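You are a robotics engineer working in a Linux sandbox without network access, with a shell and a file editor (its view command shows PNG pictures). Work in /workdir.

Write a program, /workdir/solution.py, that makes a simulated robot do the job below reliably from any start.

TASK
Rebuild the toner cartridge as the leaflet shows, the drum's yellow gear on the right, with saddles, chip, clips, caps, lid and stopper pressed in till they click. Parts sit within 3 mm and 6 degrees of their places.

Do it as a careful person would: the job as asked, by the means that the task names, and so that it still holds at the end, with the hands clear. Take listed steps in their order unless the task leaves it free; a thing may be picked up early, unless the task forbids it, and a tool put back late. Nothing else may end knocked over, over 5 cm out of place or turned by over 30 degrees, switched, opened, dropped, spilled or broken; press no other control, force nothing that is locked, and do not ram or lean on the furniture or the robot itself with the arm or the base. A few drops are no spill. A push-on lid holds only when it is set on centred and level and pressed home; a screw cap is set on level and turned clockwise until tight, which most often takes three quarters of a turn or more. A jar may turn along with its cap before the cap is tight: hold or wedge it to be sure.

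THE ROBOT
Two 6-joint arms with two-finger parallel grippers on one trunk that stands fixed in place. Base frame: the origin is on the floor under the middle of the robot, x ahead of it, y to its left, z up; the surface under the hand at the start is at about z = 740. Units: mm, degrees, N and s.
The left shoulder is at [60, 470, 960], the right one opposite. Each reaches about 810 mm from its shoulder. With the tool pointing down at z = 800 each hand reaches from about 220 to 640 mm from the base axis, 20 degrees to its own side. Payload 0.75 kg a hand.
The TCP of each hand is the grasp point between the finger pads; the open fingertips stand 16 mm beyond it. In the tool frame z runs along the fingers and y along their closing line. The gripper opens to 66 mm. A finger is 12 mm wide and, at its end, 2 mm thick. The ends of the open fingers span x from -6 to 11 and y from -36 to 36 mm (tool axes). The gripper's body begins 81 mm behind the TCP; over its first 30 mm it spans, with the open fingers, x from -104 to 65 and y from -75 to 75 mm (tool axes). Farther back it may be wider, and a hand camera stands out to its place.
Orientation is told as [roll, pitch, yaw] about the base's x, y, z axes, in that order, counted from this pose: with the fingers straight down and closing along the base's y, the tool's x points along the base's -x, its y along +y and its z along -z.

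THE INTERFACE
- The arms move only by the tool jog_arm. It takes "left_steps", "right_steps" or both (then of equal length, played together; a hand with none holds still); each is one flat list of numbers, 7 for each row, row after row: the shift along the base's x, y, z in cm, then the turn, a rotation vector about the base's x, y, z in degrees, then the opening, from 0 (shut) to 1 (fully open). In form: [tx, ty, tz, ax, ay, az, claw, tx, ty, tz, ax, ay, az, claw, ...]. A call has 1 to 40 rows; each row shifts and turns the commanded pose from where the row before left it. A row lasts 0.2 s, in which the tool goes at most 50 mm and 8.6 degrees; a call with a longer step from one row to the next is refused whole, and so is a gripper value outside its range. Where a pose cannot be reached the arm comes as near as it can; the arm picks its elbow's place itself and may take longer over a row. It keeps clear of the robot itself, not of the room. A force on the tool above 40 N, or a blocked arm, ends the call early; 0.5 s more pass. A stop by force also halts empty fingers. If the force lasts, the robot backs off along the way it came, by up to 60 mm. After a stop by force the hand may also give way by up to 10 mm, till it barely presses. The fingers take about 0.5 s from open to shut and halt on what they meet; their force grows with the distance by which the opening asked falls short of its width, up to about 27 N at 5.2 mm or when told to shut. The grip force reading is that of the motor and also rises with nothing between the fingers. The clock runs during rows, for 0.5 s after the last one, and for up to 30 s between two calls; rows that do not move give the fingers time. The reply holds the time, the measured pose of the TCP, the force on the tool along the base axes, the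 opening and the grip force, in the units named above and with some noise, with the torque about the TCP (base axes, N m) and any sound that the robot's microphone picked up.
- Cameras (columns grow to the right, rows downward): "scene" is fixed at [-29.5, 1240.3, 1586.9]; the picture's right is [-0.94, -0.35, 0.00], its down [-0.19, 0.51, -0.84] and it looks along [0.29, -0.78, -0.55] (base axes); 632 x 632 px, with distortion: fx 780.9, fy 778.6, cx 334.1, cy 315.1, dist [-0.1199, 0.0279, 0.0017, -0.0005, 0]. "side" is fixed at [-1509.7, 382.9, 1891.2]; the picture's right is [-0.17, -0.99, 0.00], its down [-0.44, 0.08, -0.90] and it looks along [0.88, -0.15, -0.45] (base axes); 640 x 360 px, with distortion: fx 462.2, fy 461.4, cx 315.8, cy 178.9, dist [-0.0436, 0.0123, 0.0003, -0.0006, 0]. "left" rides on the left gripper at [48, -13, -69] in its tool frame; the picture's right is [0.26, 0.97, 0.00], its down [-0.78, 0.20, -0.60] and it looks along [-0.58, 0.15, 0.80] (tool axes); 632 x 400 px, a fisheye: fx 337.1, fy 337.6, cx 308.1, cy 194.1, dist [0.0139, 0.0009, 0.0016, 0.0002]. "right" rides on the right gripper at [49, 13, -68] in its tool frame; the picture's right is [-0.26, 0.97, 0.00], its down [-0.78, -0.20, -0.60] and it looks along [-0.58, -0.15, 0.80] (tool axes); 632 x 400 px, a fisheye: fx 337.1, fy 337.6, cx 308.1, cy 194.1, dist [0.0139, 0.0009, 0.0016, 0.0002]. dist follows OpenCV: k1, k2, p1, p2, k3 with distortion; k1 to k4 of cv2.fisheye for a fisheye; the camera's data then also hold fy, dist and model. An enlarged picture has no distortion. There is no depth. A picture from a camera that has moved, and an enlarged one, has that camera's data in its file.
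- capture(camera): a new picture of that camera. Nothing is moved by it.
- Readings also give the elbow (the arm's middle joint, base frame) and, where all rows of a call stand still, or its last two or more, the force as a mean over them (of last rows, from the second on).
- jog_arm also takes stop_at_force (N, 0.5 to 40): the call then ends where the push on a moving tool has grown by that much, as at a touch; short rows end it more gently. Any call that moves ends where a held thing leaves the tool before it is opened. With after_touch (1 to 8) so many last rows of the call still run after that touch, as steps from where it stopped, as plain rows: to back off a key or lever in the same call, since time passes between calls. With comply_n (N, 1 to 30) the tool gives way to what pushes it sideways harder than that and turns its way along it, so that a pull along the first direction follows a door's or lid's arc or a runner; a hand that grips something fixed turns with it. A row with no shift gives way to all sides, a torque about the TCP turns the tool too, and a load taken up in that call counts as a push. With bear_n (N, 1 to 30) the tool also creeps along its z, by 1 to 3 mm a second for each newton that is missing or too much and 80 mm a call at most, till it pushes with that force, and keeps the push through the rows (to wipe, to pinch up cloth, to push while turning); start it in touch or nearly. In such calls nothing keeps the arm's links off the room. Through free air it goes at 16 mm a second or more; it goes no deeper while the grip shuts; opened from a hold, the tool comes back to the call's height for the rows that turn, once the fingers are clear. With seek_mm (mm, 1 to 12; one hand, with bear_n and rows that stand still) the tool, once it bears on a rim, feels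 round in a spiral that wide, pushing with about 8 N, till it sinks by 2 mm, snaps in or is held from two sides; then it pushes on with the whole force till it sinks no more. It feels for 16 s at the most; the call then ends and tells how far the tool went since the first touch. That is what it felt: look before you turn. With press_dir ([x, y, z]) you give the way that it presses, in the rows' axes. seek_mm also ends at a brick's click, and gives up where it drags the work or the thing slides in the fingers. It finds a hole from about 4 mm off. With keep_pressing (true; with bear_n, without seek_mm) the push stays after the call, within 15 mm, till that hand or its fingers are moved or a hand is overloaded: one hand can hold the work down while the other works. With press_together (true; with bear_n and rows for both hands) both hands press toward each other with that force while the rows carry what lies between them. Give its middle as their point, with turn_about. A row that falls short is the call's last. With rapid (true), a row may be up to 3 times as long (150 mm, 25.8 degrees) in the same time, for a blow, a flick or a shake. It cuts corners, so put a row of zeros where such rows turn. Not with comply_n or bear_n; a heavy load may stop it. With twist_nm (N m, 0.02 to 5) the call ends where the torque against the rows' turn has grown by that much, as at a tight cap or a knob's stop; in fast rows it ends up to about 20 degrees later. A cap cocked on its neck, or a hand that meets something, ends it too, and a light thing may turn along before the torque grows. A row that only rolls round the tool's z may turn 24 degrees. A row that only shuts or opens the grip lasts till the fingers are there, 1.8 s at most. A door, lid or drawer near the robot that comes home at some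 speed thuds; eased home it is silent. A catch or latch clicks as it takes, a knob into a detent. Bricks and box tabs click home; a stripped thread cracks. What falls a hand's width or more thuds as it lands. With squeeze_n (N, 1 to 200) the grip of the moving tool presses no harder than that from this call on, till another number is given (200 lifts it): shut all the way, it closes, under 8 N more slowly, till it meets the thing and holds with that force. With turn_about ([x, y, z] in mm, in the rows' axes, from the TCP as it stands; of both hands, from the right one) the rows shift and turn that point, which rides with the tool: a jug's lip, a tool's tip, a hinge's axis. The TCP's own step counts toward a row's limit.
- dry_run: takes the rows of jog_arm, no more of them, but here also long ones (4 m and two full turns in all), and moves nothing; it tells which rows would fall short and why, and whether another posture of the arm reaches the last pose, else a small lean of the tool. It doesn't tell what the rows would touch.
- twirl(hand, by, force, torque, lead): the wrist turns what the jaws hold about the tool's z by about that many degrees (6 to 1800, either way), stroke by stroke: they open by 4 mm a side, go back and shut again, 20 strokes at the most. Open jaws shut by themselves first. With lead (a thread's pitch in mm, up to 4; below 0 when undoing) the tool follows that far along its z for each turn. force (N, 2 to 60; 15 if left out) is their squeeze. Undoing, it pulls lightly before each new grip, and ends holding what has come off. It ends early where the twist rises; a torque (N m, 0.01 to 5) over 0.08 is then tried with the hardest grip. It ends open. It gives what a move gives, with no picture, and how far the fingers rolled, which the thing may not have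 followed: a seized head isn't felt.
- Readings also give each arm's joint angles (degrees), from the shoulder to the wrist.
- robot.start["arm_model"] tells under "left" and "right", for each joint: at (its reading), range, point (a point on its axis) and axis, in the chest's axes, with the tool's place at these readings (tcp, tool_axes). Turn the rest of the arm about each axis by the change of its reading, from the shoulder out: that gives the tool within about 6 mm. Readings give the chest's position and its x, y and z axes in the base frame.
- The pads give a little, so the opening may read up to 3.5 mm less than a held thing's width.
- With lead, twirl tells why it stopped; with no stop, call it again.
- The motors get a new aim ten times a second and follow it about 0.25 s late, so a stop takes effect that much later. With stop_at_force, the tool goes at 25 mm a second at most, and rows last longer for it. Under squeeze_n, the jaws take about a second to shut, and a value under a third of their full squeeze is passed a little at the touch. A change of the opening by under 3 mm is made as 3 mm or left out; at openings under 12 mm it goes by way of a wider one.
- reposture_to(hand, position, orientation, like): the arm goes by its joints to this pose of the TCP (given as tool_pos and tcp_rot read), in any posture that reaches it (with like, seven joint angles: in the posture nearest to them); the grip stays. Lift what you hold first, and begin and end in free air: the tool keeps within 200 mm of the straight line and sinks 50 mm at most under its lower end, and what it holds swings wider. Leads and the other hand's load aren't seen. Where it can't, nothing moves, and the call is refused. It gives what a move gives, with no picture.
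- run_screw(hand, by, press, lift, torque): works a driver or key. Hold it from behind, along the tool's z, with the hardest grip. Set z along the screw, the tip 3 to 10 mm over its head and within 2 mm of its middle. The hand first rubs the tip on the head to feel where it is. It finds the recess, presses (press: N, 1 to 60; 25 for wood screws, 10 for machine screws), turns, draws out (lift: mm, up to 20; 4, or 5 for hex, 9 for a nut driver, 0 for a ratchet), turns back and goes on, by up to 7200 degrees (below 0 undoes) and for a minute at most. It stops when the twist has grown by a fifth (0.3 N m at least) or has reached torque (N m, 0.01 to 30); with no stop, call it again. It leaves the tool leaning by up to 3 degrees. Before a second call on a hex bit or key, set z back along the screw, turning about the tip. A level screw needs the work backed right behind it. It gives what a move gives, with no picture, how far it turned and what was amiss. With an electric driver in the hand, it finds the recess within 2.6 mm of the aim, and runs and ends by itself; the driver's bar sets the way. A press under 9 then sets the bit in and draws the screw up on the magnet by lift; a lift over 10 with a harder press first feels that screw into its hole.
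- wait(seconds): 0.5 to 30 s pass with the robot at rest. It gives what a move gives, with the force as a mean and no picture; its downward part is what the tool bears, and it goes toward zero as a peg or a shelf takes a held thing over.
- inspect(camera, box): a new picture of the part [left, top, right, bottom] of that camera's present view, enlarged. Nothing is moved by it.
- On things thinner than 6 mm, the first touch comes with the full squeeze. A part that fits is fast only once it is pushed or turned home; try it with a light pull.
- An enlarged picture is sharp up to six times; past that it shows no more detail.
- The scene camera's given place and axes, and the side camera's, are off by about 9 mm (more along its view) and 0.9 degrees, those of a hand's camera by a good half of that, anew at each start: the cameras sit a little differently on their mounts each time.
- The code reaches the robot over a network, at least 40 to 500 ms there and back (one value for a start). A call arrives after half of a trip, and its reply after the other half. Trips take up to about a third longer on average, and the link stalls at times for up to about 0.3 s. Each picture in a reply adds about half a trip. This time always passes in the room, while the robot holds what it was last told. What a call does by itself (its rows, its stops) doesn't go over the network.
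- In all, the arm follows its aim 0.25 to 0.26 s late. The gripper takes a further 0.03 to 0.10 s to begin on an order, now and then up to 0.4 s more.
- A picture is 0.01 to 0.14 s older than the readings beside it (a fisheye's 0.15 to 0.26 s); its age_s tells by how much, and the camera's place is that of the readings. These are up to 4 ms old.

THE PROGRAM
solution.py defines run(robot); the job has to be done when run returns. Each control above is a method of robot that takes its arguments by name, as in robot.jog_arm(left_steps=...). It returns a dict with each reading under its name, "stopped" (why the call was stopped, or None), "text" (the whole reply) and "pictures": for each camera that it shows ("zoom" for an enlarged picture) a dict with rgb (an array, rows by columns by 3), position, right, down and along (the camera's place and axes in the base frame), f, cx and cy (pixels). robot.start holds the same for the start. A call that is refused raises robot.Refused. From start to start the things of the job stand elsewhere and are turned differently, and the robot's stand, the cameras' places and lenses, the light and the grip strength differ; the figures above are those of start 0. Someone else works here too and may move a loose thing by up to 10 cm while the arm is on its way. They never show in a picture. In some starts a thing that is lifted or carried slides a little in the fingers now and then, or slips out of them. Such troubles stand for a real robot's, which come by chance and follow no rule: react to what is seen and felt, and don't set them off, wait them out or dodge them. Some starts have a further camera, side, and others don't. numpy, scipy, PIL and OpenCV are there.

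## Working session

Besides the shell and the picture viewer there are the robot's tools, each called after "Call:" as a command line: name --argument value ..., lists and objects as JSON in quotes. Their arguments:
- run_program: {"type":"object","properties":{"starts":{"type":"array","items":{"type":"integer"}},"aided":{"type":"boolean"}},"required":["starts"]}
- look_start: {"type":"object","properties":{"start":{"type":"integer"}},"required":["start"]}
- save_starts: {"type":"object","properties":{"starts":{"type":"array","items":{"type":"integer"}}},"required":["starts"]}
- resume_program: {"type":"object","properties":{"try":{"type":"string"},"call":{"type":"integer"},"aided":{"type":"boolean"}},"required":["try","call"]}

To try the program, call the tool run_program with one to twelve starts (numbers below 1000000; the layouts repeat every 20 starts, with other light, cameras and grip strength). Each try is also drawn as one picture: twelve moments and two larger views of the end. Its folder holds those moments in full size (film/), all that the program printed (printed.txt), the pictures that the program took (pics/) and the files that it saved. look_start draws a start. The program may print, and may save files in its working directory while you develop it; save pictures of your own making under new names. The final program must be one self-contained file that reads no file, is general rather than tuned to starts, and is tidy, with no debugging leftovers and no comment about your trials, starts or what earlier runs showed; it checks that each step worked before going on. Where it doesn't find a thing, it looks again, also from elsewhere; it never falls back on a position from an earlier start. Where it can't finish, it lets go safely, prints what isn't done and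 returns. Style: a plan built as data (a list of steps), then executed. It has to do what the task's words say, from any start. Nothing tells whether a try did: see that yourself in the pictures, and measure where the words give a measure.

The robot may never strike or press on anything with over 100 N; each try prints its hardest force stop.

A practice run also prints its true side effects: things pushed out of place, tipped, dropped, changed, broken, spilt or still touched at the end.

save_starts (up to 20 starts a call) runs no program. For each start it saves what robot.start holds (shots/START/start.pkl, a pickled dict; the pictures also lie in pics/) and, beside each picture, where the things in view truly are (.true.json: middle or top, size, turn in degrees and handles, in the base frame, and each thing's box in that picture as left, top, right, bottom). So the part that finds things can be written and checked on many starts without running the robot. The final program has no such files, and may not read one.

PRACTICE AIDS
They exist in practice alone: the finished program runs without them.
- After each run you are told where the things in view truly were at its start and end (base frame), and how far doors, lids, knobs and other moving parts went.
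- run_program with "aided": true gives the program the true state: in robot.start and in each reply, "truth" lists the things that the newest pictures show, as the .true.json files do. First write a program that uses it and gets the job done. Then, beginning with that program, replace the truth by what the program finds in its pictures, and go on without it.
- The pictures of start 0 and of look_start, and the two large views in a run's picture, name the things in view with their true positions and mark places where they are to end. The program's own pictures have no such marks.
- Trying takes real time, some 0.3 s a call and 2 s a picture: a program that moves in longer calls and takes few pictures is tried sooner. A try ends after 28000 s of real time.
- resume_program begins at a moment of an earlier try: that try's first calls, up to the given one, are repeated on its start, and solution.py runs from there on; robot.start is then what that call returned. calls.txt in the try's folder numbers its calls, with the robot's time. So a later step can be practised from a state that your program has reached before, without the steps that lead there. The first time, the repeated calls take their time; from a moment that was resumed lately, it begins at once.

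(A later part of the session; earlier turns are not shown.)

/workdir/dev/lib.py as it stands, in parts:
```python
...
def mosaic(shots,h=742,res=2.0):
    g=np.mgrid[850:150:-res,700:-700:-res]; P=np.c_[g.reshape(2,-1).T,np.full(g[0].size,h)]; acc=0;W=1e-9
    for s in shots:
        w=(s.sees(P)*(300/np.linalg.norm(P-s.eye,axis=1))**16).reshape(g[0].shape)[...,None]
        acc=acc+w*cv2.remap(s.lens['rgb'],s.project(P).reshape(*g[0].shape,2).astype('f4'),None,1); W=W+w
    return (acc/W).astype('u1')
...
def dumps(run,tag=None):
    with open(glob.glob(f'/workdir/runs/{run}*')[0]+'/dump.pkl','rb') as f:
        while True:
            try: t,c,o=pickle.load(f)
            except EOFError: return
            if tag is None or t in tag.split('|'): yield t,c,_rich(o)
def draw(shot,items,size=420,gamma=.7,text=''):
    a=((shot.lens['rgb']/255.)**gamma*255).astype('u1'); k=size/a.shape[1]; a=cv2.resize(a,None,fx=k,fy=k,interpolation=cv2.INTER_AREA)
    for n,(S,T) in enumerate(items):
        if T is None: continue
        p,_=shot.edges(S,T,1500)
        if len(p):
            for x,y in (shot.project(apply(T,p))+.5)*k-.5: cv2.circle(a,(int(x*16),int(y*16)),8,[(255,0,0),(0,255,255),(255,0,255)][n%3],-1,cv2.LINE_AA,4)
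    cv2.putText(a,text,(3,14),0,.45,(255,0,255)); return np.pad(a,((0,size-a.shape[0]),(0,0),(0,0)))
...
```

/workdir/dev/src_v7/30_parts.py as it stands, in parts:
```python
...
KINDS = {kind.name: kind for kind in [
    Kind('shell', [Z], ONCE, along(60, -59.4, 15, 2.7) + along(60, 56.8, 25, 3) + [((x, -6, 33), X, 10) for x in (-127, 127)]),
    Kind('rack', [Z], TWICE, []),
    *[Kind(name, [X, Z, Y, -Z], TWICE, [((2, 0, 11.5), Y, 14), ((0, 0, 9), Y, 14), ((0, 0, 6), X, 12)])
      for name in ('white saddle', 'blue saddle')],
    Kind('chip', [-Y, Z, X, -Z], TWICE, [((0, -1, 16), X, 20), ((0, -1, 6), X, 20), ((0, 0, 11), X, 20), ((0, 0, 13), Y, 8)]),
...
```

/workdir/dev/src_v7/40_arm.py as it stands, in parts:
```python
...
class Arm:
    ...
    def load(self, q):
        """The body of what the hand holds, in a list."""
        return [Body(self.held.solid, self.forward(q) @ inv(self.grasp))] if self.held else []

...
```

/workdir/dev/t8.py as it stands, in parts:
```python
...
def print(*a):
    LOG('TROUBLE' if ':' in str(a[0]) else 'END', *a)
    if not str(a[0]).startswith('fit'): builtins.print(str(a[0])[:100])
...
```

```bash
cd /workdir; export OMP_NUM_THREADS=1 OPENBLAS_NUM_THREADS=1; cat dev/t_m.py; cat dev/src/30_parts.py; grep -a "auger\|rack\|background" runs/046_start77/log.txt | head -8 | cut -c1-200; python3 dev/vd.py 046_start79 recognise 440 470
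```

```text
exec(open('/workdir/dev/lib.py').read())
def why(s,n=12):
    for h in np.argsort(s.best)[:n]:
        k,sy,g=s.choice(h); arm=s.arms[k]; tool=s.pose@s.grasps.poses[sy,g]; width=s.grasps.widths[g]
        play, near = (2, 0.3) if s.tight else (PLAY, 1)
        ways = [(shift(-Z * 1.5 * s.tight) @ tool, near), (tool @ shift(-Z * 12), near), (shift(Z * 12) @ tool, near),(tool @ shift(-Z * BACK), 8), (shift(Z * LIFT) @ tool, 8)]
        out=[]
        for w,(pose,m) in enumerate(ways):
            for bi,b in enumerate(arm.bodies(arm.solve(pose),width+play)):
                for oi,o in enumerate(s.around):
                    if touches([b],[o],m): out.append(f'w{w}b{bi}o{oi}({clearance([b],[o]):.1f})')
        print('LR'[k],width,np.round(tool[:3,2],2),np.round(s.grasps.poses[sy,g][:3,3],1),round(float(s.best[h]),2),*out)
# ---------------------------------------------------------------- the things of the job
# Each is drawn as it sits in the cartridge: x to the right, y from the front to the back, z up.

def shell_pieces():
    def tower(x0, x1, y0, y1, front, back, knee, top):
        return prism(0, x0, x1, [(y0, 4), (y1, 4), (y1, knee), (y1 - back, top), (y0 + front, top), (y0, knee)])

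    def pocket(x, y, half_x, half_y, wall, top):
        def section(middle, half, k):
            return [(middle + k * (half + out), z) for out, z in ((0, 4), (wall, 4), (wall, top), (1, top), (0, top - 1.6))]
        return ([prism(1, y - half_y - wall, y + half_y + wall, section(x, half_x, k)) for k in (-1, 1)]
                + [prism(0, x - half_x, x + half_x, section(y, half_y, k)) for k in (-1, 1)])

    end = [box(122, 132, -58.1, -37, 4, 21.8), tower(122, 132, -37, -21.3, 0, 2, 37, 40),
           box(122, 132, -21.3, -12.5, 4, 28), tower(122, 132, -12.5, 0.75, 2, 2, 37, 40),
           box(122, 132, 0.75, 7.55, 4, 24), tower(122, 132, 7.55, 16.7, 2, 0, 37, 40),
           box(122, 132, 16.7, 20.1, 4, 30), box(129, 132, 20.1, 58.3, 4, 32),
           tower(117.4, 129, 22.1, 35.85, 0, 2.5, 20, 24), box(117.4, 129, 35.85, 42.6, 4, 13),
           tower(117.4, 129, 42.6, 55.25, 2.5, 0, 20, 24), box(105.85, 118.2, -54.7, -42.3, 4, 29.8),
           rod(2, 29.8, 41, 2.1, at=(112, -48.5), shiny=True), *pocket(108, -27.95, 6.25, 7.25, 2.6, 9)]
    end += [rod(2, 40, 47, 2.3, at=(127.5, y), taper=0.9) for y in (-28.9, 12.2)]
    end += [box(x - 0.5, x + 0.5, -58.1, 20.1, 4, 5) for x in (16.1, 48.3, 80.5)]
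    rest = [box(-132, 132, -60.8, 58.3, 0.4, 4), box(-132, 132, -60.8, -58.1, 4, 21.8), box(-129, 129, 20.1, 22.1, 4, 32),
            box(-129, 129, 55.25, 58.3, 4, 32), box(-85.9, -53.8, -77.1, -60.8, 0.4, 4),
            *pocket(-69.85, -69.05, 10.3, 4.3, 3, 12)]
    return [p._replace(paint='black') for p in mirrored(end) + rest]


def saddle_pieces(paint):
    prong = prism(0, -6, 6, [(3.4, 9.5), (7, 9.5), (7, 15), (4.85, 15), (3.4, 12.9)], paint)
    return [box(-6, 6, -7, 7, 0, 9.5, paint), *mirrored([prong], 1)]


SHAPES = {
    'shell': shell_pieces(),
    'rack': [box(-85, 85, -104, 104, 0, 4, 'wood'), *mirrored([box(63, 77, -100, 100, 4, 20)._replace(shiny=True)])],
    'white saddle': saddle_pieces('white'),
    'blue saddle': saddle_pieces('blue'),
    'chip': [box(-10, 10, -3.9, 3.9, 0, 22, 'green'), *mirrored(mirrored([box(1.5, 7.6, -4.05, -3.9, 11, 19.1)]), 1)],
    'charge roller': [rod(0, -100.7, 100.7, 6, 'black'), rod(0, -114, 114, 3, shiny=True)],
    'developer roller': [rod(0, -113, 113, 7, 'brown'), *mirrored([rod(0, 113, 121.2, 6.7, 'white')]),
                         rod(0, -131, 131, 3, shiny=True)],
    'drum': [rod(0, -113, 113, 12, 'teal'), rod(0, 113, 121.2, 11.6, 'yellow'), rod(0, -121.2, -113, 12, 'black'),
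             rod(0, -131, 131, 4, shiny=True)],
    'auger': [rod(0, -112.5, 112.5, 4.6, 'white'), *mirrored([rod(0, 112.5, 115.5, 6.3, 'white')]),
              rod(0, -127, 127, 2.9, 'white')],
    'lid': [box(-128.6, 128.6, -16.2, 16.2, 0, 5, 'black'), box(-132, 132, -19, 19, 5, 9, 'black'),
            box(-32, 32, -7, 7, 9, 21, 'blue'), box(-102, -58, -8, 8, 9, 9.1, 'white'),
            rod(2, 9, 9.1, 12.5, at=(85, 0)), rod(2, 9.1, 9.2, 7.3, at=(85, 0))],
    'wiper': [box(-120, 120, -9, 9, 0, 2, 'steel'), box(-94.7, 94.7, -9, -7.4, 2, 12), box(-104, 104, 9, 17.8, 0, 1.9, 'amber'),
              *mirrored([rod(2, 2, 2.1, 3.2, at=(112, 0))])],
    'stopper': [rod(2, 0, 6, 7, 'red'), rod(2, 6, 8.5, 11, 'red'), rod(2, 8.5, 20, 8, 'red'), rod(2, 20, 21, 8, 'red', taper=1)],
    'cap': [box(-6, 6, -26, 26, 0, 7.8, 'grey'), box(-5.7, 5.7, -25.7, 25.7, 7.8, 11.6, 'grey'),
            rod(2, 11.6, 18.5, 2.4, 'grey'), rod(2, 18.5, 20, 2.4, 'grey', taper=0.9),
            *mirrored([rod(2, -0.1, 0, 2.9, at=(0, 20.6))], 1)],
    'clip': [rod(2, 0, 9, 6.55, 'yellow'), rod(2, 9, 12, 6.45, 'yellow'), rod(2, 12, 13, 6.45, 'yellow', taper=1),
             rod(2, -0.1, 0, 2.8)],
    'cover': [box(-134, 134, -24, 24, 7, 9.5, 'orange'), *mirrored([box(-116, 116, 22, 24, 0, 7, 'orange')], 1),
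              *mirrored([rod(2, 9.5, 9.6, 3.2, at=(127.5, 0))])],
}
RACK = 16.0


def upright(up):
    """The turn that brings a direction to the vertical."""
    up = unit(np.array(up, float))
    axis = np.cross(up, Z) if abs(up[2]) < 1 else X
    return turn(unit(axis) * np.degrees(np.arccos(up[2])))


def about(axis, step, through=(0, 0, 0)):
    return np.array([shift(through) @ turn(axis * a) @ shift(-np.array(through)) for a in np.arange(0, 360, step)])


class Kind:
    """What is known of a kind of thing.

    ups: the directions that may point up where it lies, the likeliest first
    same: the turns that leave it as it was
    grips: where the fingers may meet it: (middle, closing direction, width)
    """

    def __init__(self, name, ups, same, grips, rolls=False):
        self.name, self.same, self.grips, self.rolls = name, same, grips, rolls
        self.long = max(np.ptp(np.r_[p.a, p.b], axis=0).max() for p in SHAPES[name]) > 100
        self.solid = Solid(SHAPES[name], 1.5 if self.long else 0.6)
        self.rests = [self.lying(upright(up)) for up in ups]
        self.rests += [shift(Z * RACK) @ self.rests[0]] if rolls else []

    def turnings(self, rest, step):
        """The rest turned about the vertical in such steps, without those that look alike."""
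        alike = np.sum(self.same[:, :3, :3] @ rest[2, :3] @ rest[2, :3] > 0.999)
        return about(Z, step)[:max(1, round(360 / step / alike))] @ rest

    def alike(self, a, b):
        """Whether two poses are turned the same way, as far as it matters."""
        return np.trace((inv(a) @ b @ self.same)[:, :3, :3], axis1=1, axis2=2).max() > 2.8

    def lying(self, R):
        """The pose, so turned, on the table with its middle over the origin."""
        middle = apply(R, self.solid.middle)
        return shift(-middle[0], -middle[1], TABLE - round(apply(R, self.solid.corners)[:, 2].min() * 2 - 0.4) / 2) @ R


def along(reach, y, z, width):
    return [((x, y, z), Y, width) for x in (0, -reach / 3, reach / 3, -2 * reach / 3, 2 * reach / 3, -reach, reach)]


def roller(name, width, reach, ends_alike=True):
    same = np.concatenate([about(X, 10) @ end for end in (TWICE if ends_alike else ONCE)])
    return Kind(name, [Z], same, along(reach, 0, 0, width), rolls=True)


ONCE, TWICE, ROUND = about(Z, 360), about(Z, 180), about(Z, 15)
KINDS = {kind.name: kind for kind in [
    Kind('shell', [Z], ONCE, along(60, -59.4, 15, 2.7) + along(60, 56.8, 25, 3) + [((x, -6, 33), X, 10) for x in (-127, 127)]),
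    Kind('rack', [Z], TWICE, []),
    *[Kind(name, [X, Z, Y, -Z], TWICE, [((2, 0, 11.5), Y, 14), ((0, 0, 9), Y, 14), ((0, 0, 6), X, 12)])
      for name in ('white saddle', 'blue saddle')],
    Kind('chip', [-Y, Z, X, -Z], TWICE, [((0, -1, 16), X, 20), ((0, -1, 6), X, 20), ((0, 0, 11), X, 20), ((0, 0, 13), Y, 8)]),
    roller('charge roller', 12, 51), roller('developer roller', 14, 51), roller('drum', 24, 51, False), roller('auger', 14, 90),
    Kind('lid', [Z], ONCE, along(21, 0, 17.5, 14) + along(90, 0, 7.5, 38)),
    Kind('wiper', [Z], ONCE, along(75, -8.2, 9.5, 1.6)),
    Kind('stopper', [Z, (1, 0, -0.25), -Z], ROUND, [((0, 0, 16), Y, 16)]),
    Kind('cap', [X, Z, Y, (0.8, 0, -0.6)], TWICE, [((0, 0, 7), Y, 52), ((0, 0, 7), X, 12)]),
    Kind('clip', [Z, X, -Z], ROUND, [((0, 0, 7), Y, 13)]),
    Kind('cover', [Z], TWICE, along(96, 0, 8, 48)),
]}


class Part:
    """A thing of the job: where it belongs in the shell's frame, and where it was last seen.

    entry: how high above its seat it first meets what guides it there
    push: the most force in N with which it is pressed till it clicks; none for a part that is only laid in
    drop: how high above its seat it is let go, since the fingers have no room lower down
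    button: where on it the fingertips may press, if not on the middle of its top
    """

    def __init__(self, kind, seat=(0, 0, 0), entry=0.0, push=0, drop=0.0, button=None):
        self.kind, self.seat, self.entry, self.push, self.drop = KINDS[kind], shift(seat), entry, push, drop
        self.name, self.solid = kind, self.kind.solid
        self.button = shift(button or Z * self.solid.high[2])
        self.ends = np.array([self.solid.middle + X * k * self.solid.high[0] * self.kind.long for k in (-1, 1)])
        self.pose = None
        self.sure = self.fitted = False
        self.failed = []

    @property
    def middle(self):
        return apply(self.pose, self.solid.middle)

    @property
    def body(self):
        return Body(self.solid, self.pose)
[114] edge 248.0 rack [506.39 389.63 750.04] 0.26
[121] candidate auger 0.65 [688.41 232.23 746.51]
[124]   recognise auger 0.71 0.71 [691.12 242.32 746.51] [-0. -0.  1.] -85
[130] background {-80: 750, -50: 710, -20: 710, 10: 710, 40: 710, 70: 710, 100: 730, 130: 730, 160: 730, 190: 730, 220: 730, 250: 730, 280: 730, 310: 730, 340: 730, 370: 730}
[525] STEP 8 fit the auger
[525] TROUBLE fit the auger: no grasp takes the auger from where it lies to its place
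[527] STEP 8 fit the auger
[529] TROUBLE fit the auger: no grasp takes the auger from where it lies to its place
```

View /workdir/dev/m.png

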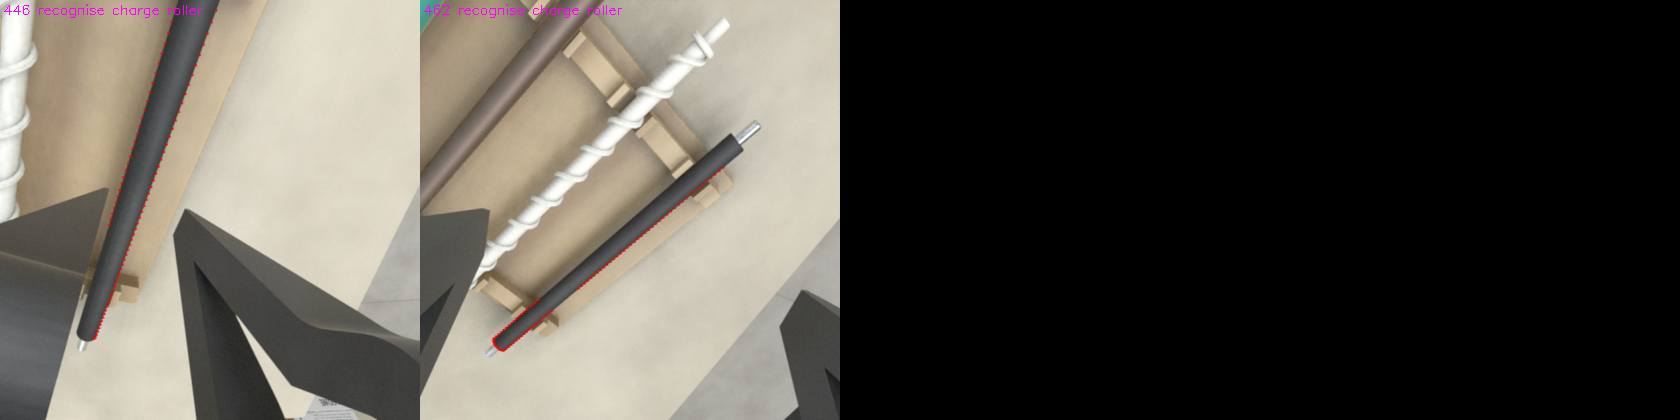

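```bash
cd /workdir; export OMP_NUM_THREADS=1 OPENBLAS_NUM_THREADS=1; grep -a "candidate\|recognise\|rack" runs/046_start77/log.txt | head -22 | cut -c1-150; cat > dev/t_q.py <<'E'
exec(open('/workdir/dev/lib.py').read())
shots=next(dumps('046_start77','survey'))[2]
m=mosaic(shots,755,2.0)
ims=[draw(o[1],[(KINDS[o[0]].solid,o[3])],350,text=f'{c} {o[0]}') for t,c,o in dumps('046_start77','recognise') if 115<c<131]
ims=ims[:4]
while len(ims)<4: ims.append(ims[0]*0)
Image.fromarray(np.concatenate([np.pad(m,((0,0),(0,1400-m.shape[1]),(0,0))),np.concatenate(ims,1)])).save('dev/m.png')
E
python3 dev/t_q.py; sed -n '/^def sightings/,/^def table_edge/p' dev/src/50_vision.py
```

```text
[114] edge 248.0 rack [506.39 389.63 750.04] 0.26
[114] candidate cover 0.96 [ 634.6  -260.04  744.89]
[117]   recognise cover 1.36 1.36 [ 635.19 -260.93  744.89] [-0.  0.  1.] 82
[117] candidate wiper 0.81 [ 369.74 -252.69  745.94]
[119]   recognise wiper 0.99 0.34 [ 369.97 -251.87  745.94] [-0. -0.  1.] -91
[119] candidate lid 0.84 [ 453.1  -240.86  750.54]
[121]   recognise lid 1.28 0.37 [ 453.48 -240.76  750.54] [-0. -0.  1.] 79
[121] candidate auger 0.65 [688.41 232.23 746.51]
[124]   recognise auger 0.71 0.71 [691.12 242.32 746.51] [-0. -0.  1.] -85
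[124] candidate drum 0.66 [583.04 380.31 768.04]
[126]   recognise drum 1.14 0.2 [582.41 379.85 768.04] [-0. -0.  1.] -97
[126] candidate developer roller 0.72 [531.15 386.5  763.04]
[128]   recognise developer roller 1.18 1.18 [531.5  385.71 763.04] [ 0. -0.  1.] 83
[128] candidate charge roller 0.86 [427.19 398.61 762.  ]
[130]   recognise charge roller 1.22 1.22 [427.47 398.65 762.  ] [-0.  0.  1.] -97
[130] candidate chip 0.82 [397.5  75.  751. ]
[132]   recognise chip 1.17 0.38 [399.56  72.68 751.  ] [ 0. -0.  1.] 98
[132] candidate white saddle 0.8 [317.5 167.5 747.5]
[134]   recognise white saddle 1.16 0.43 [319.74 170.37 746.  ] [ 1. -0.  0.] -124
[134] candidate blue saddle 0.97 [360.   75.  747.5]
[136]   recognise blue saddle 1.38 0.57 [361.73  76.65 746.  ] [1. 0. 0.] -130
[136] candidate stopper 0.96 [325.   -77.5  750.45]
def sightings(solid, rest, shots, count, known=(), allowed=True):
    """The poses at which the shots look most like this solid in this rest, with their scores."""
    eye = apply(inv(rest), Z * 1e4)
    top = np.flatnonzero(((solid.normals @ rest[2, :3]) > 0.6) & solid.paints.astype(bool))
    top = top[~solid.hides(eye, solid.skin[top])]
    points, paints = apply(rest, solid.skin[top]), solid.paints[top]
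    names, areas = np.unique(paints, return_counts=True)
    samples = [(name, p[:2], share / min(area, 40)) for name, area, share in zip(names, areas, areas ** 0.3 / (areas ** 0.3).sum())
               for p in points[paints == name][np.random.default_rng(0).permutation(area)[:40]]]
    half = np.abs(apply(rest, solid.corners)[:, :2]).max(0) + 9
    samples += [(names[areas.argmax()], half * (s, k)[::order], -1 / 40)
                for s in np.linspace(-1, 1, 10) for k in (-1, 1) for order in (1, -1)]
    pad = int(np.linalg.norm(half) / CELL) + 2
    maps = {name: np.pad(m, pad) for name, m in chart(shots, points[:, 2].mean() - 2, names, known).items()}
    best, yaws = np.full(CELLS, -1.0, 'f4'), np.zeros(CELLS)
    for yaw in np.arange(0, 360, np.clip(400 / solid.radius, 3, 45)):
        score, R = np.zeros(CELLS, 'f4'), turn(Z * yaw)[:2, :2]
        for name, point, weight in samples:
            i, j = (R @ point / CELL).round().astype(int) + pad
            score += np.float32(weight) * maps[name][i:i + CELLS[0], j:j + CELLS[1]]
        yaws[score > best] = yaw
        best = np.maximum(best, score)
    found, best = [], np.where(allowed, best, -1)
    for _ in range(count):
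        i, j = np.unravel_index(best.argmax(), CELLS)
        found.append((best[i, j], shift(*(CORNER + CELL * np.array([i, j])), 0) @ turn(Z * yaws[i, j]) @ rest))
        cv2.circle(best, (int(j), int(i)), int(min(half.max(), 40) / CELL), -1, -1)
    return found
```

View /workdir/dev/m.png

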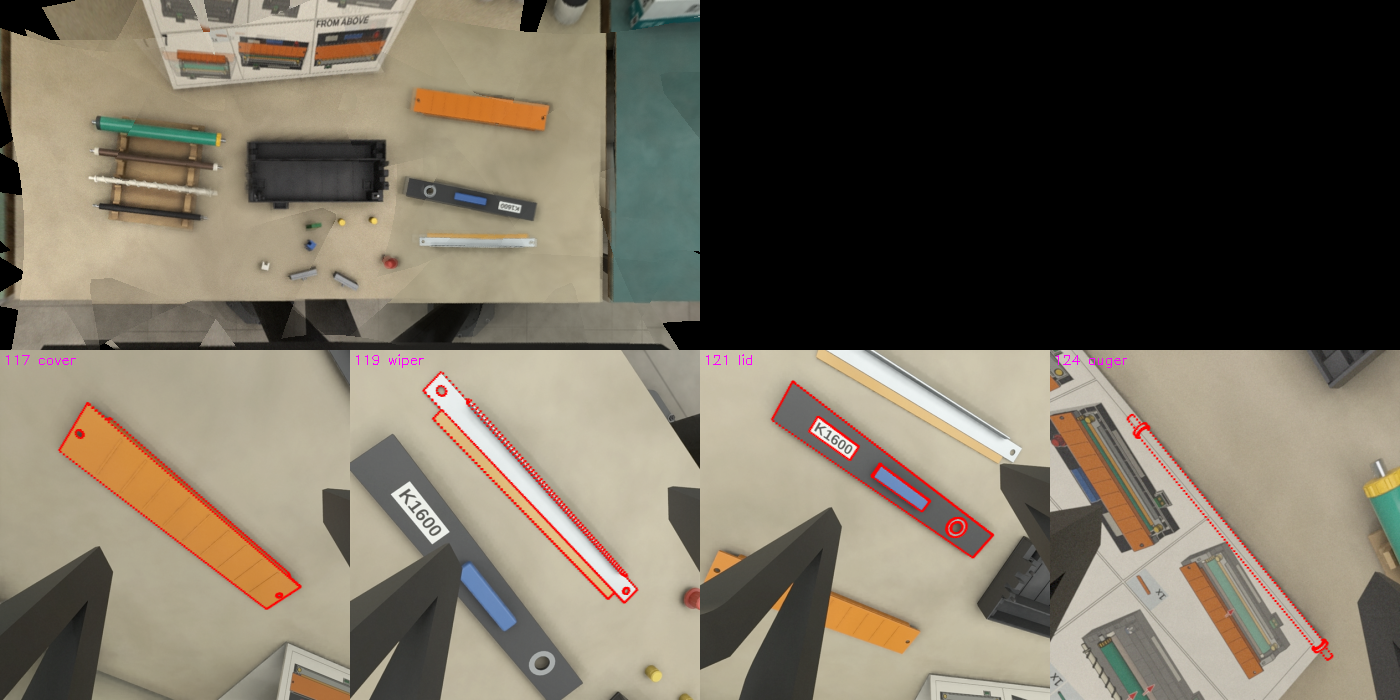

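```bash
cd /workdir; python3 - <<'E'
import glob,re,collections,numpy as np,json
S=collections.defaultdict(list)
for d in sorted(glob.glob('runs/04[0-6]*')):
    try: L=open(d+'/log.txt').read()
    except: continue
    a=L.split('STEP 2 ')[0]
    if 'STEP 1 ' not in a: continue
    st=int(d.split('start')[1])
    T=json.load(open(f'shots/{st%20}/pics/000_scene.true.json'))['things']
    for m in re.finditer(r'recognise ([a-z ]+) ([\d.]+) ([\d.-]+) \[\s*([\d.-]+)\s+([\d.-]+)',a):
        n=m[1]; xy=np.array([float(m[4]),float(m[5])])
        key={'white saddle':'white roller','blue saddle':'blue roller','drum':'imaging','wiper':'drum wiper','clip':'clip','cap':'bearing','cover':'cover'}.get(n,n)
        ds=[np.linalg.norm(np.array(t['centre'][:2])-xy) for t in T if key in t['name']]
        S[n,min(ds,default=0)<25].append((float(m[2]),d[5:8]+'/'+str(st),round(min(ds,default=-1))))
for k,v in sorted(S.items()):
    s=np.array([x[0] for x in v]); print(k,len(v),np.percentile(s,[0,5,25,50]).round(2), sorted(v)[:3] if k[1] else sorted(v)[::-1][:5])
E
```

```text
('auger', np.False_) 8 [0.27 0.28 0.31 0.37] [(0.71, '046/77', 262), (0.69, '043/65', 321), (0.65, '041/46', 27), (0.39, '046/74', 365), (0.35, '044/68', 305)]
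('auger', np.True_) 51 [0.65 0.76 0.83 0.9 ] [(0.65, '040/46', 24), (0.72, '044/66', 8), (0.75, '044/69', 4)]
('blue saddle', np.True_) 53 [1.22 1.26 1.34 1.37] [(1.22, '041/52', 6), (1.23, '042/52', 6), (1.25, '042/48', 3)]
('cap', np.True_) 107 [0.83 0.93 1.02 1.09] [(0.83, '043/59', 1), (0.88, '044/83', 4), (0.89, '041/53', 2)]
('charge roller', np.True_) 54 [1.22 1.24 1.29 1.31] [(1.22, '046/77', 2), (1.24, '041/52', 6), (1.24, '042/52', 6)]
('chip', np.True_) 59 [0.85 0.96 1.05 1.17] [(0.85, '042/48', 3), (0.87, '041/48', 2), (0.91, '040/48', 3)]
('clip', np.True_) 106 [1.17 1.21 1.25 1.28] [(1.17, '046/80', 3), (1.19, '044/72', 6), (1.21, '040/52', 6)]
('cover', np.True_) 54 [1.19 1.22 1.36 1.37] [(1.19, '041/50', 4), (1.2, '046/82', 11), (1.21, '044/70', 3)]
('developer roller', np.True_) 54 [1.1  1.12 1.15 1.19] [(1.1, '046/79', 1), (1.11, '041/46', 14), (1.12, '041/50', 5)]
('drum', np.True_) 54 [0.76 0.98 1.1  1.14] [(0.76, '043/62', 7), (0.95, '041/52', 7), (0.97, '042/54', 11)]
('lid', np.True_) 54 [0.94 1.05 1.1  1.12] [(0.94, '046/76', 4), (1.03, '044/83', 3), (1.04, '044/66', 7)]
('stopper', np.True_) 53 [1.23 1.27 1.29 1.31] [(1.23, '046/82', 10), (1.26, '044/71', 1), (1.26, '044/85', 6)]
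('white saddle', np.True_) 53 [0.87 0.96 1.04 1.09] [(0.87, '042/46', 7), (0.92, '044/68', 3), (0.95, '040/46', 6)]
('wiper', np.True_) 56 [0.69 0.82 0.96 1.04] [(0.69, '046/98', 3), (0.8, '042/46', 6), (0.81, '044/83', 3)]
```

```bash
cd /workdir; python3 - <<'E'
import json
for k in range(20):
    T=json.load(open(f'shots/{k}/pics/000_scene.true.json'))['things']
    s=[t for t in T if 'shell' in t['name']][0]
    if k==18: print(s)
    print(k,[round(x) for x in s['centre'][:2]],s.get('turn',s.get('yaw')),end=' | ')
E
```

```text
0 [531, 76] -92.0 | 1 [498, -10] -89.0 | 2 [539, -137] -107.0 | 3 [531, 5] -87.0 | 4 [548, -11] -90.0 | 5 [464, -24] -84.0 | 6 [520, -105] -86.0 | 7 [494, 40] -90.0 | 8 [553, -36] -101.0 | 9 [554, -23] -85.0 | 10 [511, 46] 73.0 | 11 [543, 38] -91.0 | 12 [520, -69] -80.0 | 13 [501, -24] -91.0 | 14 [559, 19] -70.0 | 15 [532, 32] -78.0 | 16 [452, 20] -91.0 | 17 [498, 72] -90.0 | {'name': 'cartridge shell', 'centre': [578.0, -10.0, 763.0], 'size': [264.0, 135.0, 47.0], 'yaw': 97.0, 'tilt': 0, 'foot_top_z': [740.0, 787.0], 'box': [311, 327, 397, 365]}
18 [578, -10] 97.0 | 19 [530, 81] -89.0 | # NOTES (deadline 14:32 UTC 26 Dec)
```

Call:
look_start --start 18

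```text
time_s: 0.0
left_tool_pos: [316.6, 157.7, 1029.8]
left_tcp_rot: [0.9, 0.8, -0.2]
left_contact_force: [0.1, 0.4, 0.5]
left_ft_torque: [0.0, 0.01, 0.01]
left_finger_gap: 66.0
left_grip_force: 0.1
left_joint angles: [50.6, 9.6, 0.0, 83.5, 0.1, 88.1, 50.3]
left_elbow: [129.2, 385.9, 1245.9]
right_tool_pos: [315.7, -157.8, 1077.2]
right_tcp_rot: [-0.9, 0.8, 0.2]
right_contact_force: [0.0, -0.5, 0.8]
right_ft_torque: [-0.03, 0.01, 0.0]
right_finger_gap: 66.0
right_grip_force: 0.1
right_joint angles: [50.7, 9.7, 0.0, 74.3, 0.1, 97.2, 50.4]
right_elbow: [129.0, -386.0, 1246.0]
chest position: [0.1, 0.1, 960.1]
chest axes: [[1.0, 0.0, 0.0], [0.0, 1.0, 0.0], [0.0, 0.0, 1.0]]
head pan, tilt: [2.6, 41.7]
pictures: runs/047_start18/pics/000_scene.png, runs/047_start18/pics/000_right.png, runs/047_start18/pics/000_left.png, runs/047_start18/pics/000_side.png
```

```bash
cd /workdir; python3 -c "
from PIL import Image
im=Image.open('runs/047_start18/pics/000_scene.png'); print(im.size); w,h=im.size
im.crop((int(w*.2),int(h*.35),int(w*.8),int(h*.7))).resize((1200,700),Image.LANCZOS).save('dev/m.png')"; cat runs/047_start18/pics/000_scene.json | head -c 1500; python3 -c "
import json;d=json.load(open('/workdir/shots/18/pics/000_scene.true.json'));print(d.keys()); print({k:v for k,v in d.items() if k!='things'})"
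```

```text
(632, 632)
{"position": [-113.8, 4.3, 1505.2], "right": [0.0459, -0.9989, 0.0], "down": [-0.6649, -0.0305, -0.7463], "along": [0.7455, 0.0342, -0.6656], "f": 311.4, "cx": 334.1, "cy": 315.1, "fy": 310.4, "dist": [-0.1199, 0.0279, 0.0017, -0.0005, 0], "model": "radial", "age_s": 0.101}dict_keys(['time_s', 'things'])
{'time_s': 0.0}
```

View /workdir/dev/m.png

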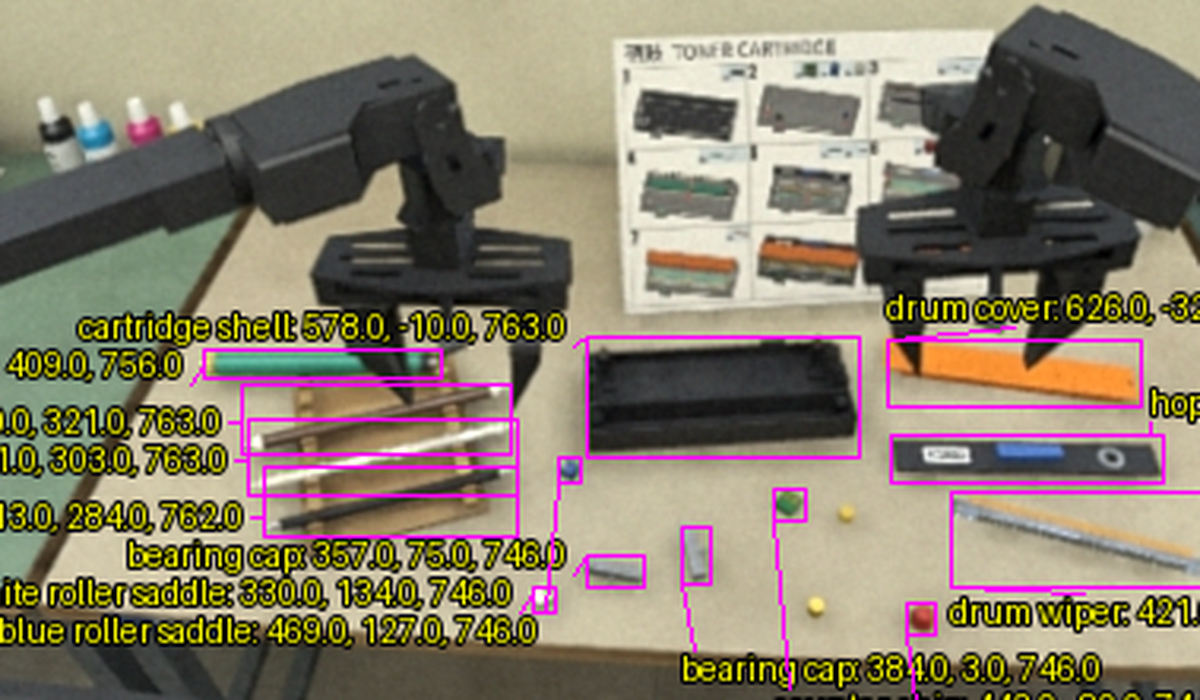

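```bash
cd /workdir; export OMP_NUM_THREADS=1 OPENBLAS_NUM_THREADS=1; cat dev/src/40_arm.py; cat dev/src/10_geometry.py | sed -n 12,60p
```

```text
# ---------------------------------------------------------------- the arms

UPPER_ARM, FOREARM, HAND = np.hypot(300, 60), 300.0, 199.75
CRANK = np.degrees(np.arctan2(60, 300))
LOWEST = np.array([-120, -95, 30, -150, 15, -165])
HIGHEST = np.array([120, 66, 170, 150, 118, 165])
SAG = np.array([0, -1.5, -0.3, 0, -0.15, 0])
STICTION = np.array([0.22, 0.68, 0.28, 0.08, 0.05, 0.2])
STIFFNESS = np.array([43, 265, 227, 78, 37, 10.4])
FULL_GAP = 66.0
STILL = [np.zeros(6)]

FINGER_SECTIONS = [rectangle(-1.8, 7.8, 0, 1.6, 16), np.array([(-16.5, 4.3, -28), (17.5, 4.3, -28), (17.5, 19.5, -28), (-11.5, 19.5, -28)]),
                   rectangle(-24, 25, 6.3, 26, -46), rectangle(-24, 27, 7.5, 28, -58), rectangle(-18, 24, 7.5, 22, -68)]
FINGER = Solid([Piece(a, b) for a, b in zip(FINGER_SECTIONS, FINGER_SECTIONS[1:])], 1.5)
PALM = Solid([box(-18, 24, -74, 74, -98, -68), box(42, 65, -25, 25, -95, -70), box(-28, 28, -28, 28, -200, -98),
              prism(1, -22, 22, [(-98.5, -95.7), (-60.5, -113.5), (-20, -110), (-20, -134), (-70, -134), (-108, -116.5)])], 4)
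UPPER_LINK = Solid([box(-45, 45, -45, 45, 60, UPPER_ARM + 35)], 10)
FORE_LINK = Solid([box(-30, FOREARM + 30, -35, 35, -30, 30)], 10)


class FingerEdges:
    """The edges of both fingers that show in the hand's own camera."""
    CORNERS = np.array([(15.7, 16.1, -20.2), (7.9, 1.58, 16.2), (7.8, 0.18, 15.95), (-1.65, -0.08, 15.2), (-13.5, 3.1, -19.8)])
    middle, radius = np.array([3, 0, 8.0]), 10.0

    def __init__(self, gap):
        rows = np.array([np.r_[a + (b - a) * s + Y * gap / 2, unit(b - a)] for a, b in zip(self.CORNERS, self.CORNERS[1:])
                         for s in spaced(np.linalg.norm(b - a), 0.5)])
        self.rows = np.r_[rows, rows * [1, -1, 1, 1, -1, 1]]

    def outline(self, eye, most):
        return np.split(thinned(self.rows, most), 2, 1)


def fingers(tool, gap, margin=0.0):
    return [Body(FINGER, tool @ np.diag([1, k, 1, 1]) @ shift(Y * gap / 2), margin) for k in (1, -1)]


def clicks_in(reply):
    """A catch snaps as it takes and pops as it lets go."""
    return re.findall(r'\b(?:snap|pop)\b', reply['text'])


class Arm:
    """One arm. Joint angles are true ones (readings plus offset) unless they are named otherwise."""

    def __init__(self, robot, hand, sounds):
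        self.robot, self.hand, self.sounds = robot, hand, sounds
        self.side = 1.0 if hand == 'right' else -1.0
        self.shoulder = np.array([60, -470 * self.side, 960.0])
        self.mount = self.seen_mount = shift(47.8, 12.67 * self.side, -69.45) @ turn(Z * (90 + 14.9 * self.side)) @ turn(X * -36.67)
        self.offset = np.zeros(6)
        self.opening = FULL_GAP
        self.lens = robot.start['pictures'][hand]
        self.twin = self.held = self.grasp = None
        self.note(robot.start)
        self.aim = self.angles

    def note(self, reply):
        tool = np.eye(4)
        tool[:3, :3] = Rotation.from_euler('xyz', reply[self.hand + '_tcp_rot'], degrees=True).as_matrix() * [-1, 1, -1]
        tool[:3, 3] = reply[self.hand + '_tool_pos']
        self.reading = self.solve(tool)
        self.gap = reply[self.hand + '_finger_gap']
        self.reply = reply

    @property
    def angles(self):
        return self.reading + self.offset

    @property
    def tool(self):
        return self.forward(self.angles)

    def frames(self, q):
        """The poses of the upper arm at the shoulder, the forearm at the elbow, the wrist and the tool."""
        upper = shift(self.shoulder) @ turn(Z * self.side * q[0]) @ turn(Y * (q[1] + CRANK))
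        fore = upper @ shift(0, 0, UPPER_ARM) @ turn(Y * (q[2] - CRANK - 90))
        wrist = fore @ shift(FOREARM, 0, 0) @ turn(X * self.side * q[3]) @ turn(Y * q[4]) @ turn(X * self.side * q[5])
        return upper, fore, wrist, wrist @ shift(HAND, 0, 0) @ turn(Y * 90)

    def forward(self, q):
        return self.frames(q)[3]

    def bodies(self, q, gap):
        upper, fore, _, tool = self.frames(q)
        return fingers(tool, gap) + [Body(PALM, tool, 4), Body(FORE_LINK, fore, 10), Body(UPPER_LINK, upper, 10)]

    def load(self, q):
        """The body of what the hand holds, in a list."""
        return [Body(self.held.solid, self.forward(q) @ inv(self.grasp))] if self.held else []

    def lowest(self, q):
        return min(apply(pose, solid.corners)[:, 2].min() for solid, pose, _ in self.bodies(q, self.gap) + self.load(q))

    def solve(self, T):
        """Joint angles for one tool pose or a stack of them; the elbow is straight where it is too far."""
        x, z = T[..., :3, 0], T[..., :3, 2]
        w = T[..., :3, 3] - HAND * z - self.shoulder
        d = np.minimum(np.linalg.norm(w, axis=-1), UPPER_ARM + FOREARM - 1e-6)
        swing = np.arctan2(w[..., 1], w[..., 0])
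        inner = np.arccos(np.clip((UPPER_ARM ** 2 + d * d - FOREARM ** 2) / (2 * UPPER_ARM * d), -1, 1))
        lift = np.arctan2(np.hypot(w[..., 0], w[..., 1]), w[..., 2]) - inner
        bend = np.arccos(np.clip((d * d - UPPER_ARM ** 2 - FOREARM ** 2) / (2 * UPPER_ARM * FOREARM), -1, 1))
        fore = np.stack([np.sin(lift + bend) * np.cos(swing), np.sin(lift + bend) * np.sin(swing),
                         np.cos(lift + bend)], -1)
        across = np.stack([-np.sin(swing), np.cos(swing), 0 * swing], -1)
        roll = np.arctan2((z * across).sum(-1), -(z * np.cross(fore, across)).sum(-1))
        pitch = np.arccos(np.clip((z * fore).sum(-1), -1, 1))
        spin = np.arctan2((fore * np.cross(z, x)).sum(-1), -(fore * x).sum(-1))
        q = np.degrees(np.stack([swing, lift, bend, roll, pitch, spin], -1))
        return q * [self.side, 1, 1, self.side, 1, self.side] + [0, -CRANK, CRANK, 0, 0, 0]

    def strain(self, T):
        """How awkward tool poses are for this arm; infinite where they cannot be reached."""
        q = self.solve(T)
        room = np.minimum(q - LOWEST, HIGHEST - q)
        cost = (np.maximum(1 - room / [20, 10, 30, 40, 20, 20], 0) ** 2).sum(-1) + (q[..., 3] / 120) ** 2
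        return np.where(room.min(-1) >= 0, cost, np.inf)

    def jacobian(self, point):
        """The step of a point that rides with the tool for a degree of each joint, as columns."""
        local = inv(self.tool) @ shift(point)
        return np.array([step_between(shift(point), self.forward(self.angles + 0.01 * e) @ local) for e in np.eye(6)]).T * 100

    def yielding(self, point, force):
        """How far each joint's command must lie beyond it for that point to push with that force."""
        return np.degrees(np.degrees(force @ self.jacobian(point)[:3] / 1000) / STIFFNESS)

    def line(self, start, goal, pace=12.0):
        """Joint angles along a straight line that starts and ends gently; pace in mm a row."""
        step = step_between(start, goal)
        length = max(np.linalg.norm(step[:3]), np.linalg.norm(step[3:]) * 5)
        return [self.solve(nudge(start, step * s)) for s in eased(length / pace)]

    def sweep(self, start, goal, pace=30.0):
        """Joint angles that change evenly, starting and ending gently."""
        d = np.abs(goal - start)
        length = max(10 * np.hypot(d[0], d[1] + d[2] / 2) + 4 * (d[3] + d[4]), 5 * np.hypot(d[1:5].sum(), d[0] + d[5]))
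        return [start + (goal - start) * s for s in eased(length / pace)]

    def follow(self, path, hold=False, trust=1.0):
        """Play joint angles. Each joint is led by as much as it sticks, and let go of at the end unless it is to hold.
        By what the joints then miss their goal, with so much trust, their commands were off."""
        at, way, aims = self.angles, np.zeros(6), []
        for q in path:
            moving = np.abs(q - at) > 0.03
            at, way = np.where(moving, q, at), np.where(moving, np.sign(q - at), way)
            aims.append(at + way * STICTION)
        self.command(aims + [aims[-1]] * 2 + ([] if hold else [aims[-1], at]))
        self.aim = self.aim + trust * (self.angles - at)

    def advance(self, step):
        """Go on by a step the way that the joints already pull. Only rows that do not turn are followed finely."""
        change = self.solve(shift(step) @ self.tool) - self.angles
        count = max(1, round(np.linalg.norm(step) / 2))
        self.command([self.aim + change * k / count for k in range(1, count + 1)] + [self.aim + change] * 2, turning=False)

    def approach(self, goal, way, points, within):
        """Come up to a goal along a way, again and again till the points, given in the tool's frame, are on course."""
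        start = shift(-way * 7) @ goal
        for attempt in range(12):
            self.follow(self.line(self.tool, start, 6) + self.line(start, goal, 3), hold=True, trust=0.6 if attempt else 1.0)
            miss = np.linalg.norm(np.cross(apply(self.tool, points) - apply(goal, points), way), axis=1).max()
            if miss < within * (1 + attempt / 10):
                break
        LOG('    approach', attempt + 1, miss)

    def relax(self):
        self.command([self.angles] * 2)

    def grip(self, opening):
        self.opening = opening
        self.play(STILL * 3)

    def command(self, aims, turning=True):
        """Take the joints' commands through these angles."""
        poses = [self.forward(q - self.offset + SAG) for q in [self.aim, *aims]]
        rows, self.aim = [], aims[-1]
        for a, b in zip(poses, poses[1:]):
            step = step_between(a, b) * np.repeat([1, turning], 3)
            count = int(max(np.linalg.norm(step[:3]) / 48, np.linalg.norm(step[3:]) / 8.3)) + 1
            rows += [step / count] * count
        self.play(rows)

    def play(self, rows):
        """Send rows (mm and degrees)."""
        claw = float(np.clip(self.opening / FULL_GAP, 0, 1))
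        for k in range(0, len(rows), 40):
            flat = [float(v) for row in rows[k:k + 40] for v in (*row[:3] / 10, *row[3:], claw)]
            self.note(self.robot.jog_arm(**{self.hand + '_steps': flat}))
            self.twin.note(self.reply)
            self.sounds += clicks_in(self.reply)
            if self.reply['stopped']:
                self.aim = self.angles
                raise Trouble('the %s arm was stopped: %s' % (self.hand, self.reply['stopped']))


def eased(rows):
    count = int(rows * 1.5) + 2
    return (1 - np.cos(np.pi * np.arange(1, count + 1) / count)) / 2

TABLE = 740.0
X, Y, Z = np.eye(3)


class Trouble(Exception):
    """A step did not work out; it may be tried again."""


# ---------------------------------------------------------------- poses (4 x 4, mm and degrees)

def unit(v):
    return v / np.maximum(np.linalg.norm(v, axis=-1, keepdims=True), 1e-12)


def shift(*v):
    T = np.eye(4)
    T[:3, 3] = np.ravel(v)
    return T


def turn(vector):
    T = np.eye(4)
    T[:3, :3] = cv2.Rodrigues(np.radians(np.asarray(vector, float)))[0]
    return T


def inv(T):
    return np.linalg.inv(T)


def apply(T, points):
    return np.asarray(points, float) @ T[:3, :3].T + T[:3, 3]


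def nudge(T, step):
    """T shifted by step[:3] and turned about its own origin by step[3:], along the outer axes."""
    moved = turn(step[3:]) @ T
    moved[:3, 3] = T[:3, 3] + step[:3]
    return moved


def step_between(A, B):
    """The step that nudges A onto B."""
    return np.r_[B[:3, 3] - A[:3, 3], Rotation.from_matrix(B[:3, :3] @ A[:3, :3].T).as_rotvec(degrees=True)]


def heading(v):
    return np.degrees(np.arctan2(v[1], v[0]))
```

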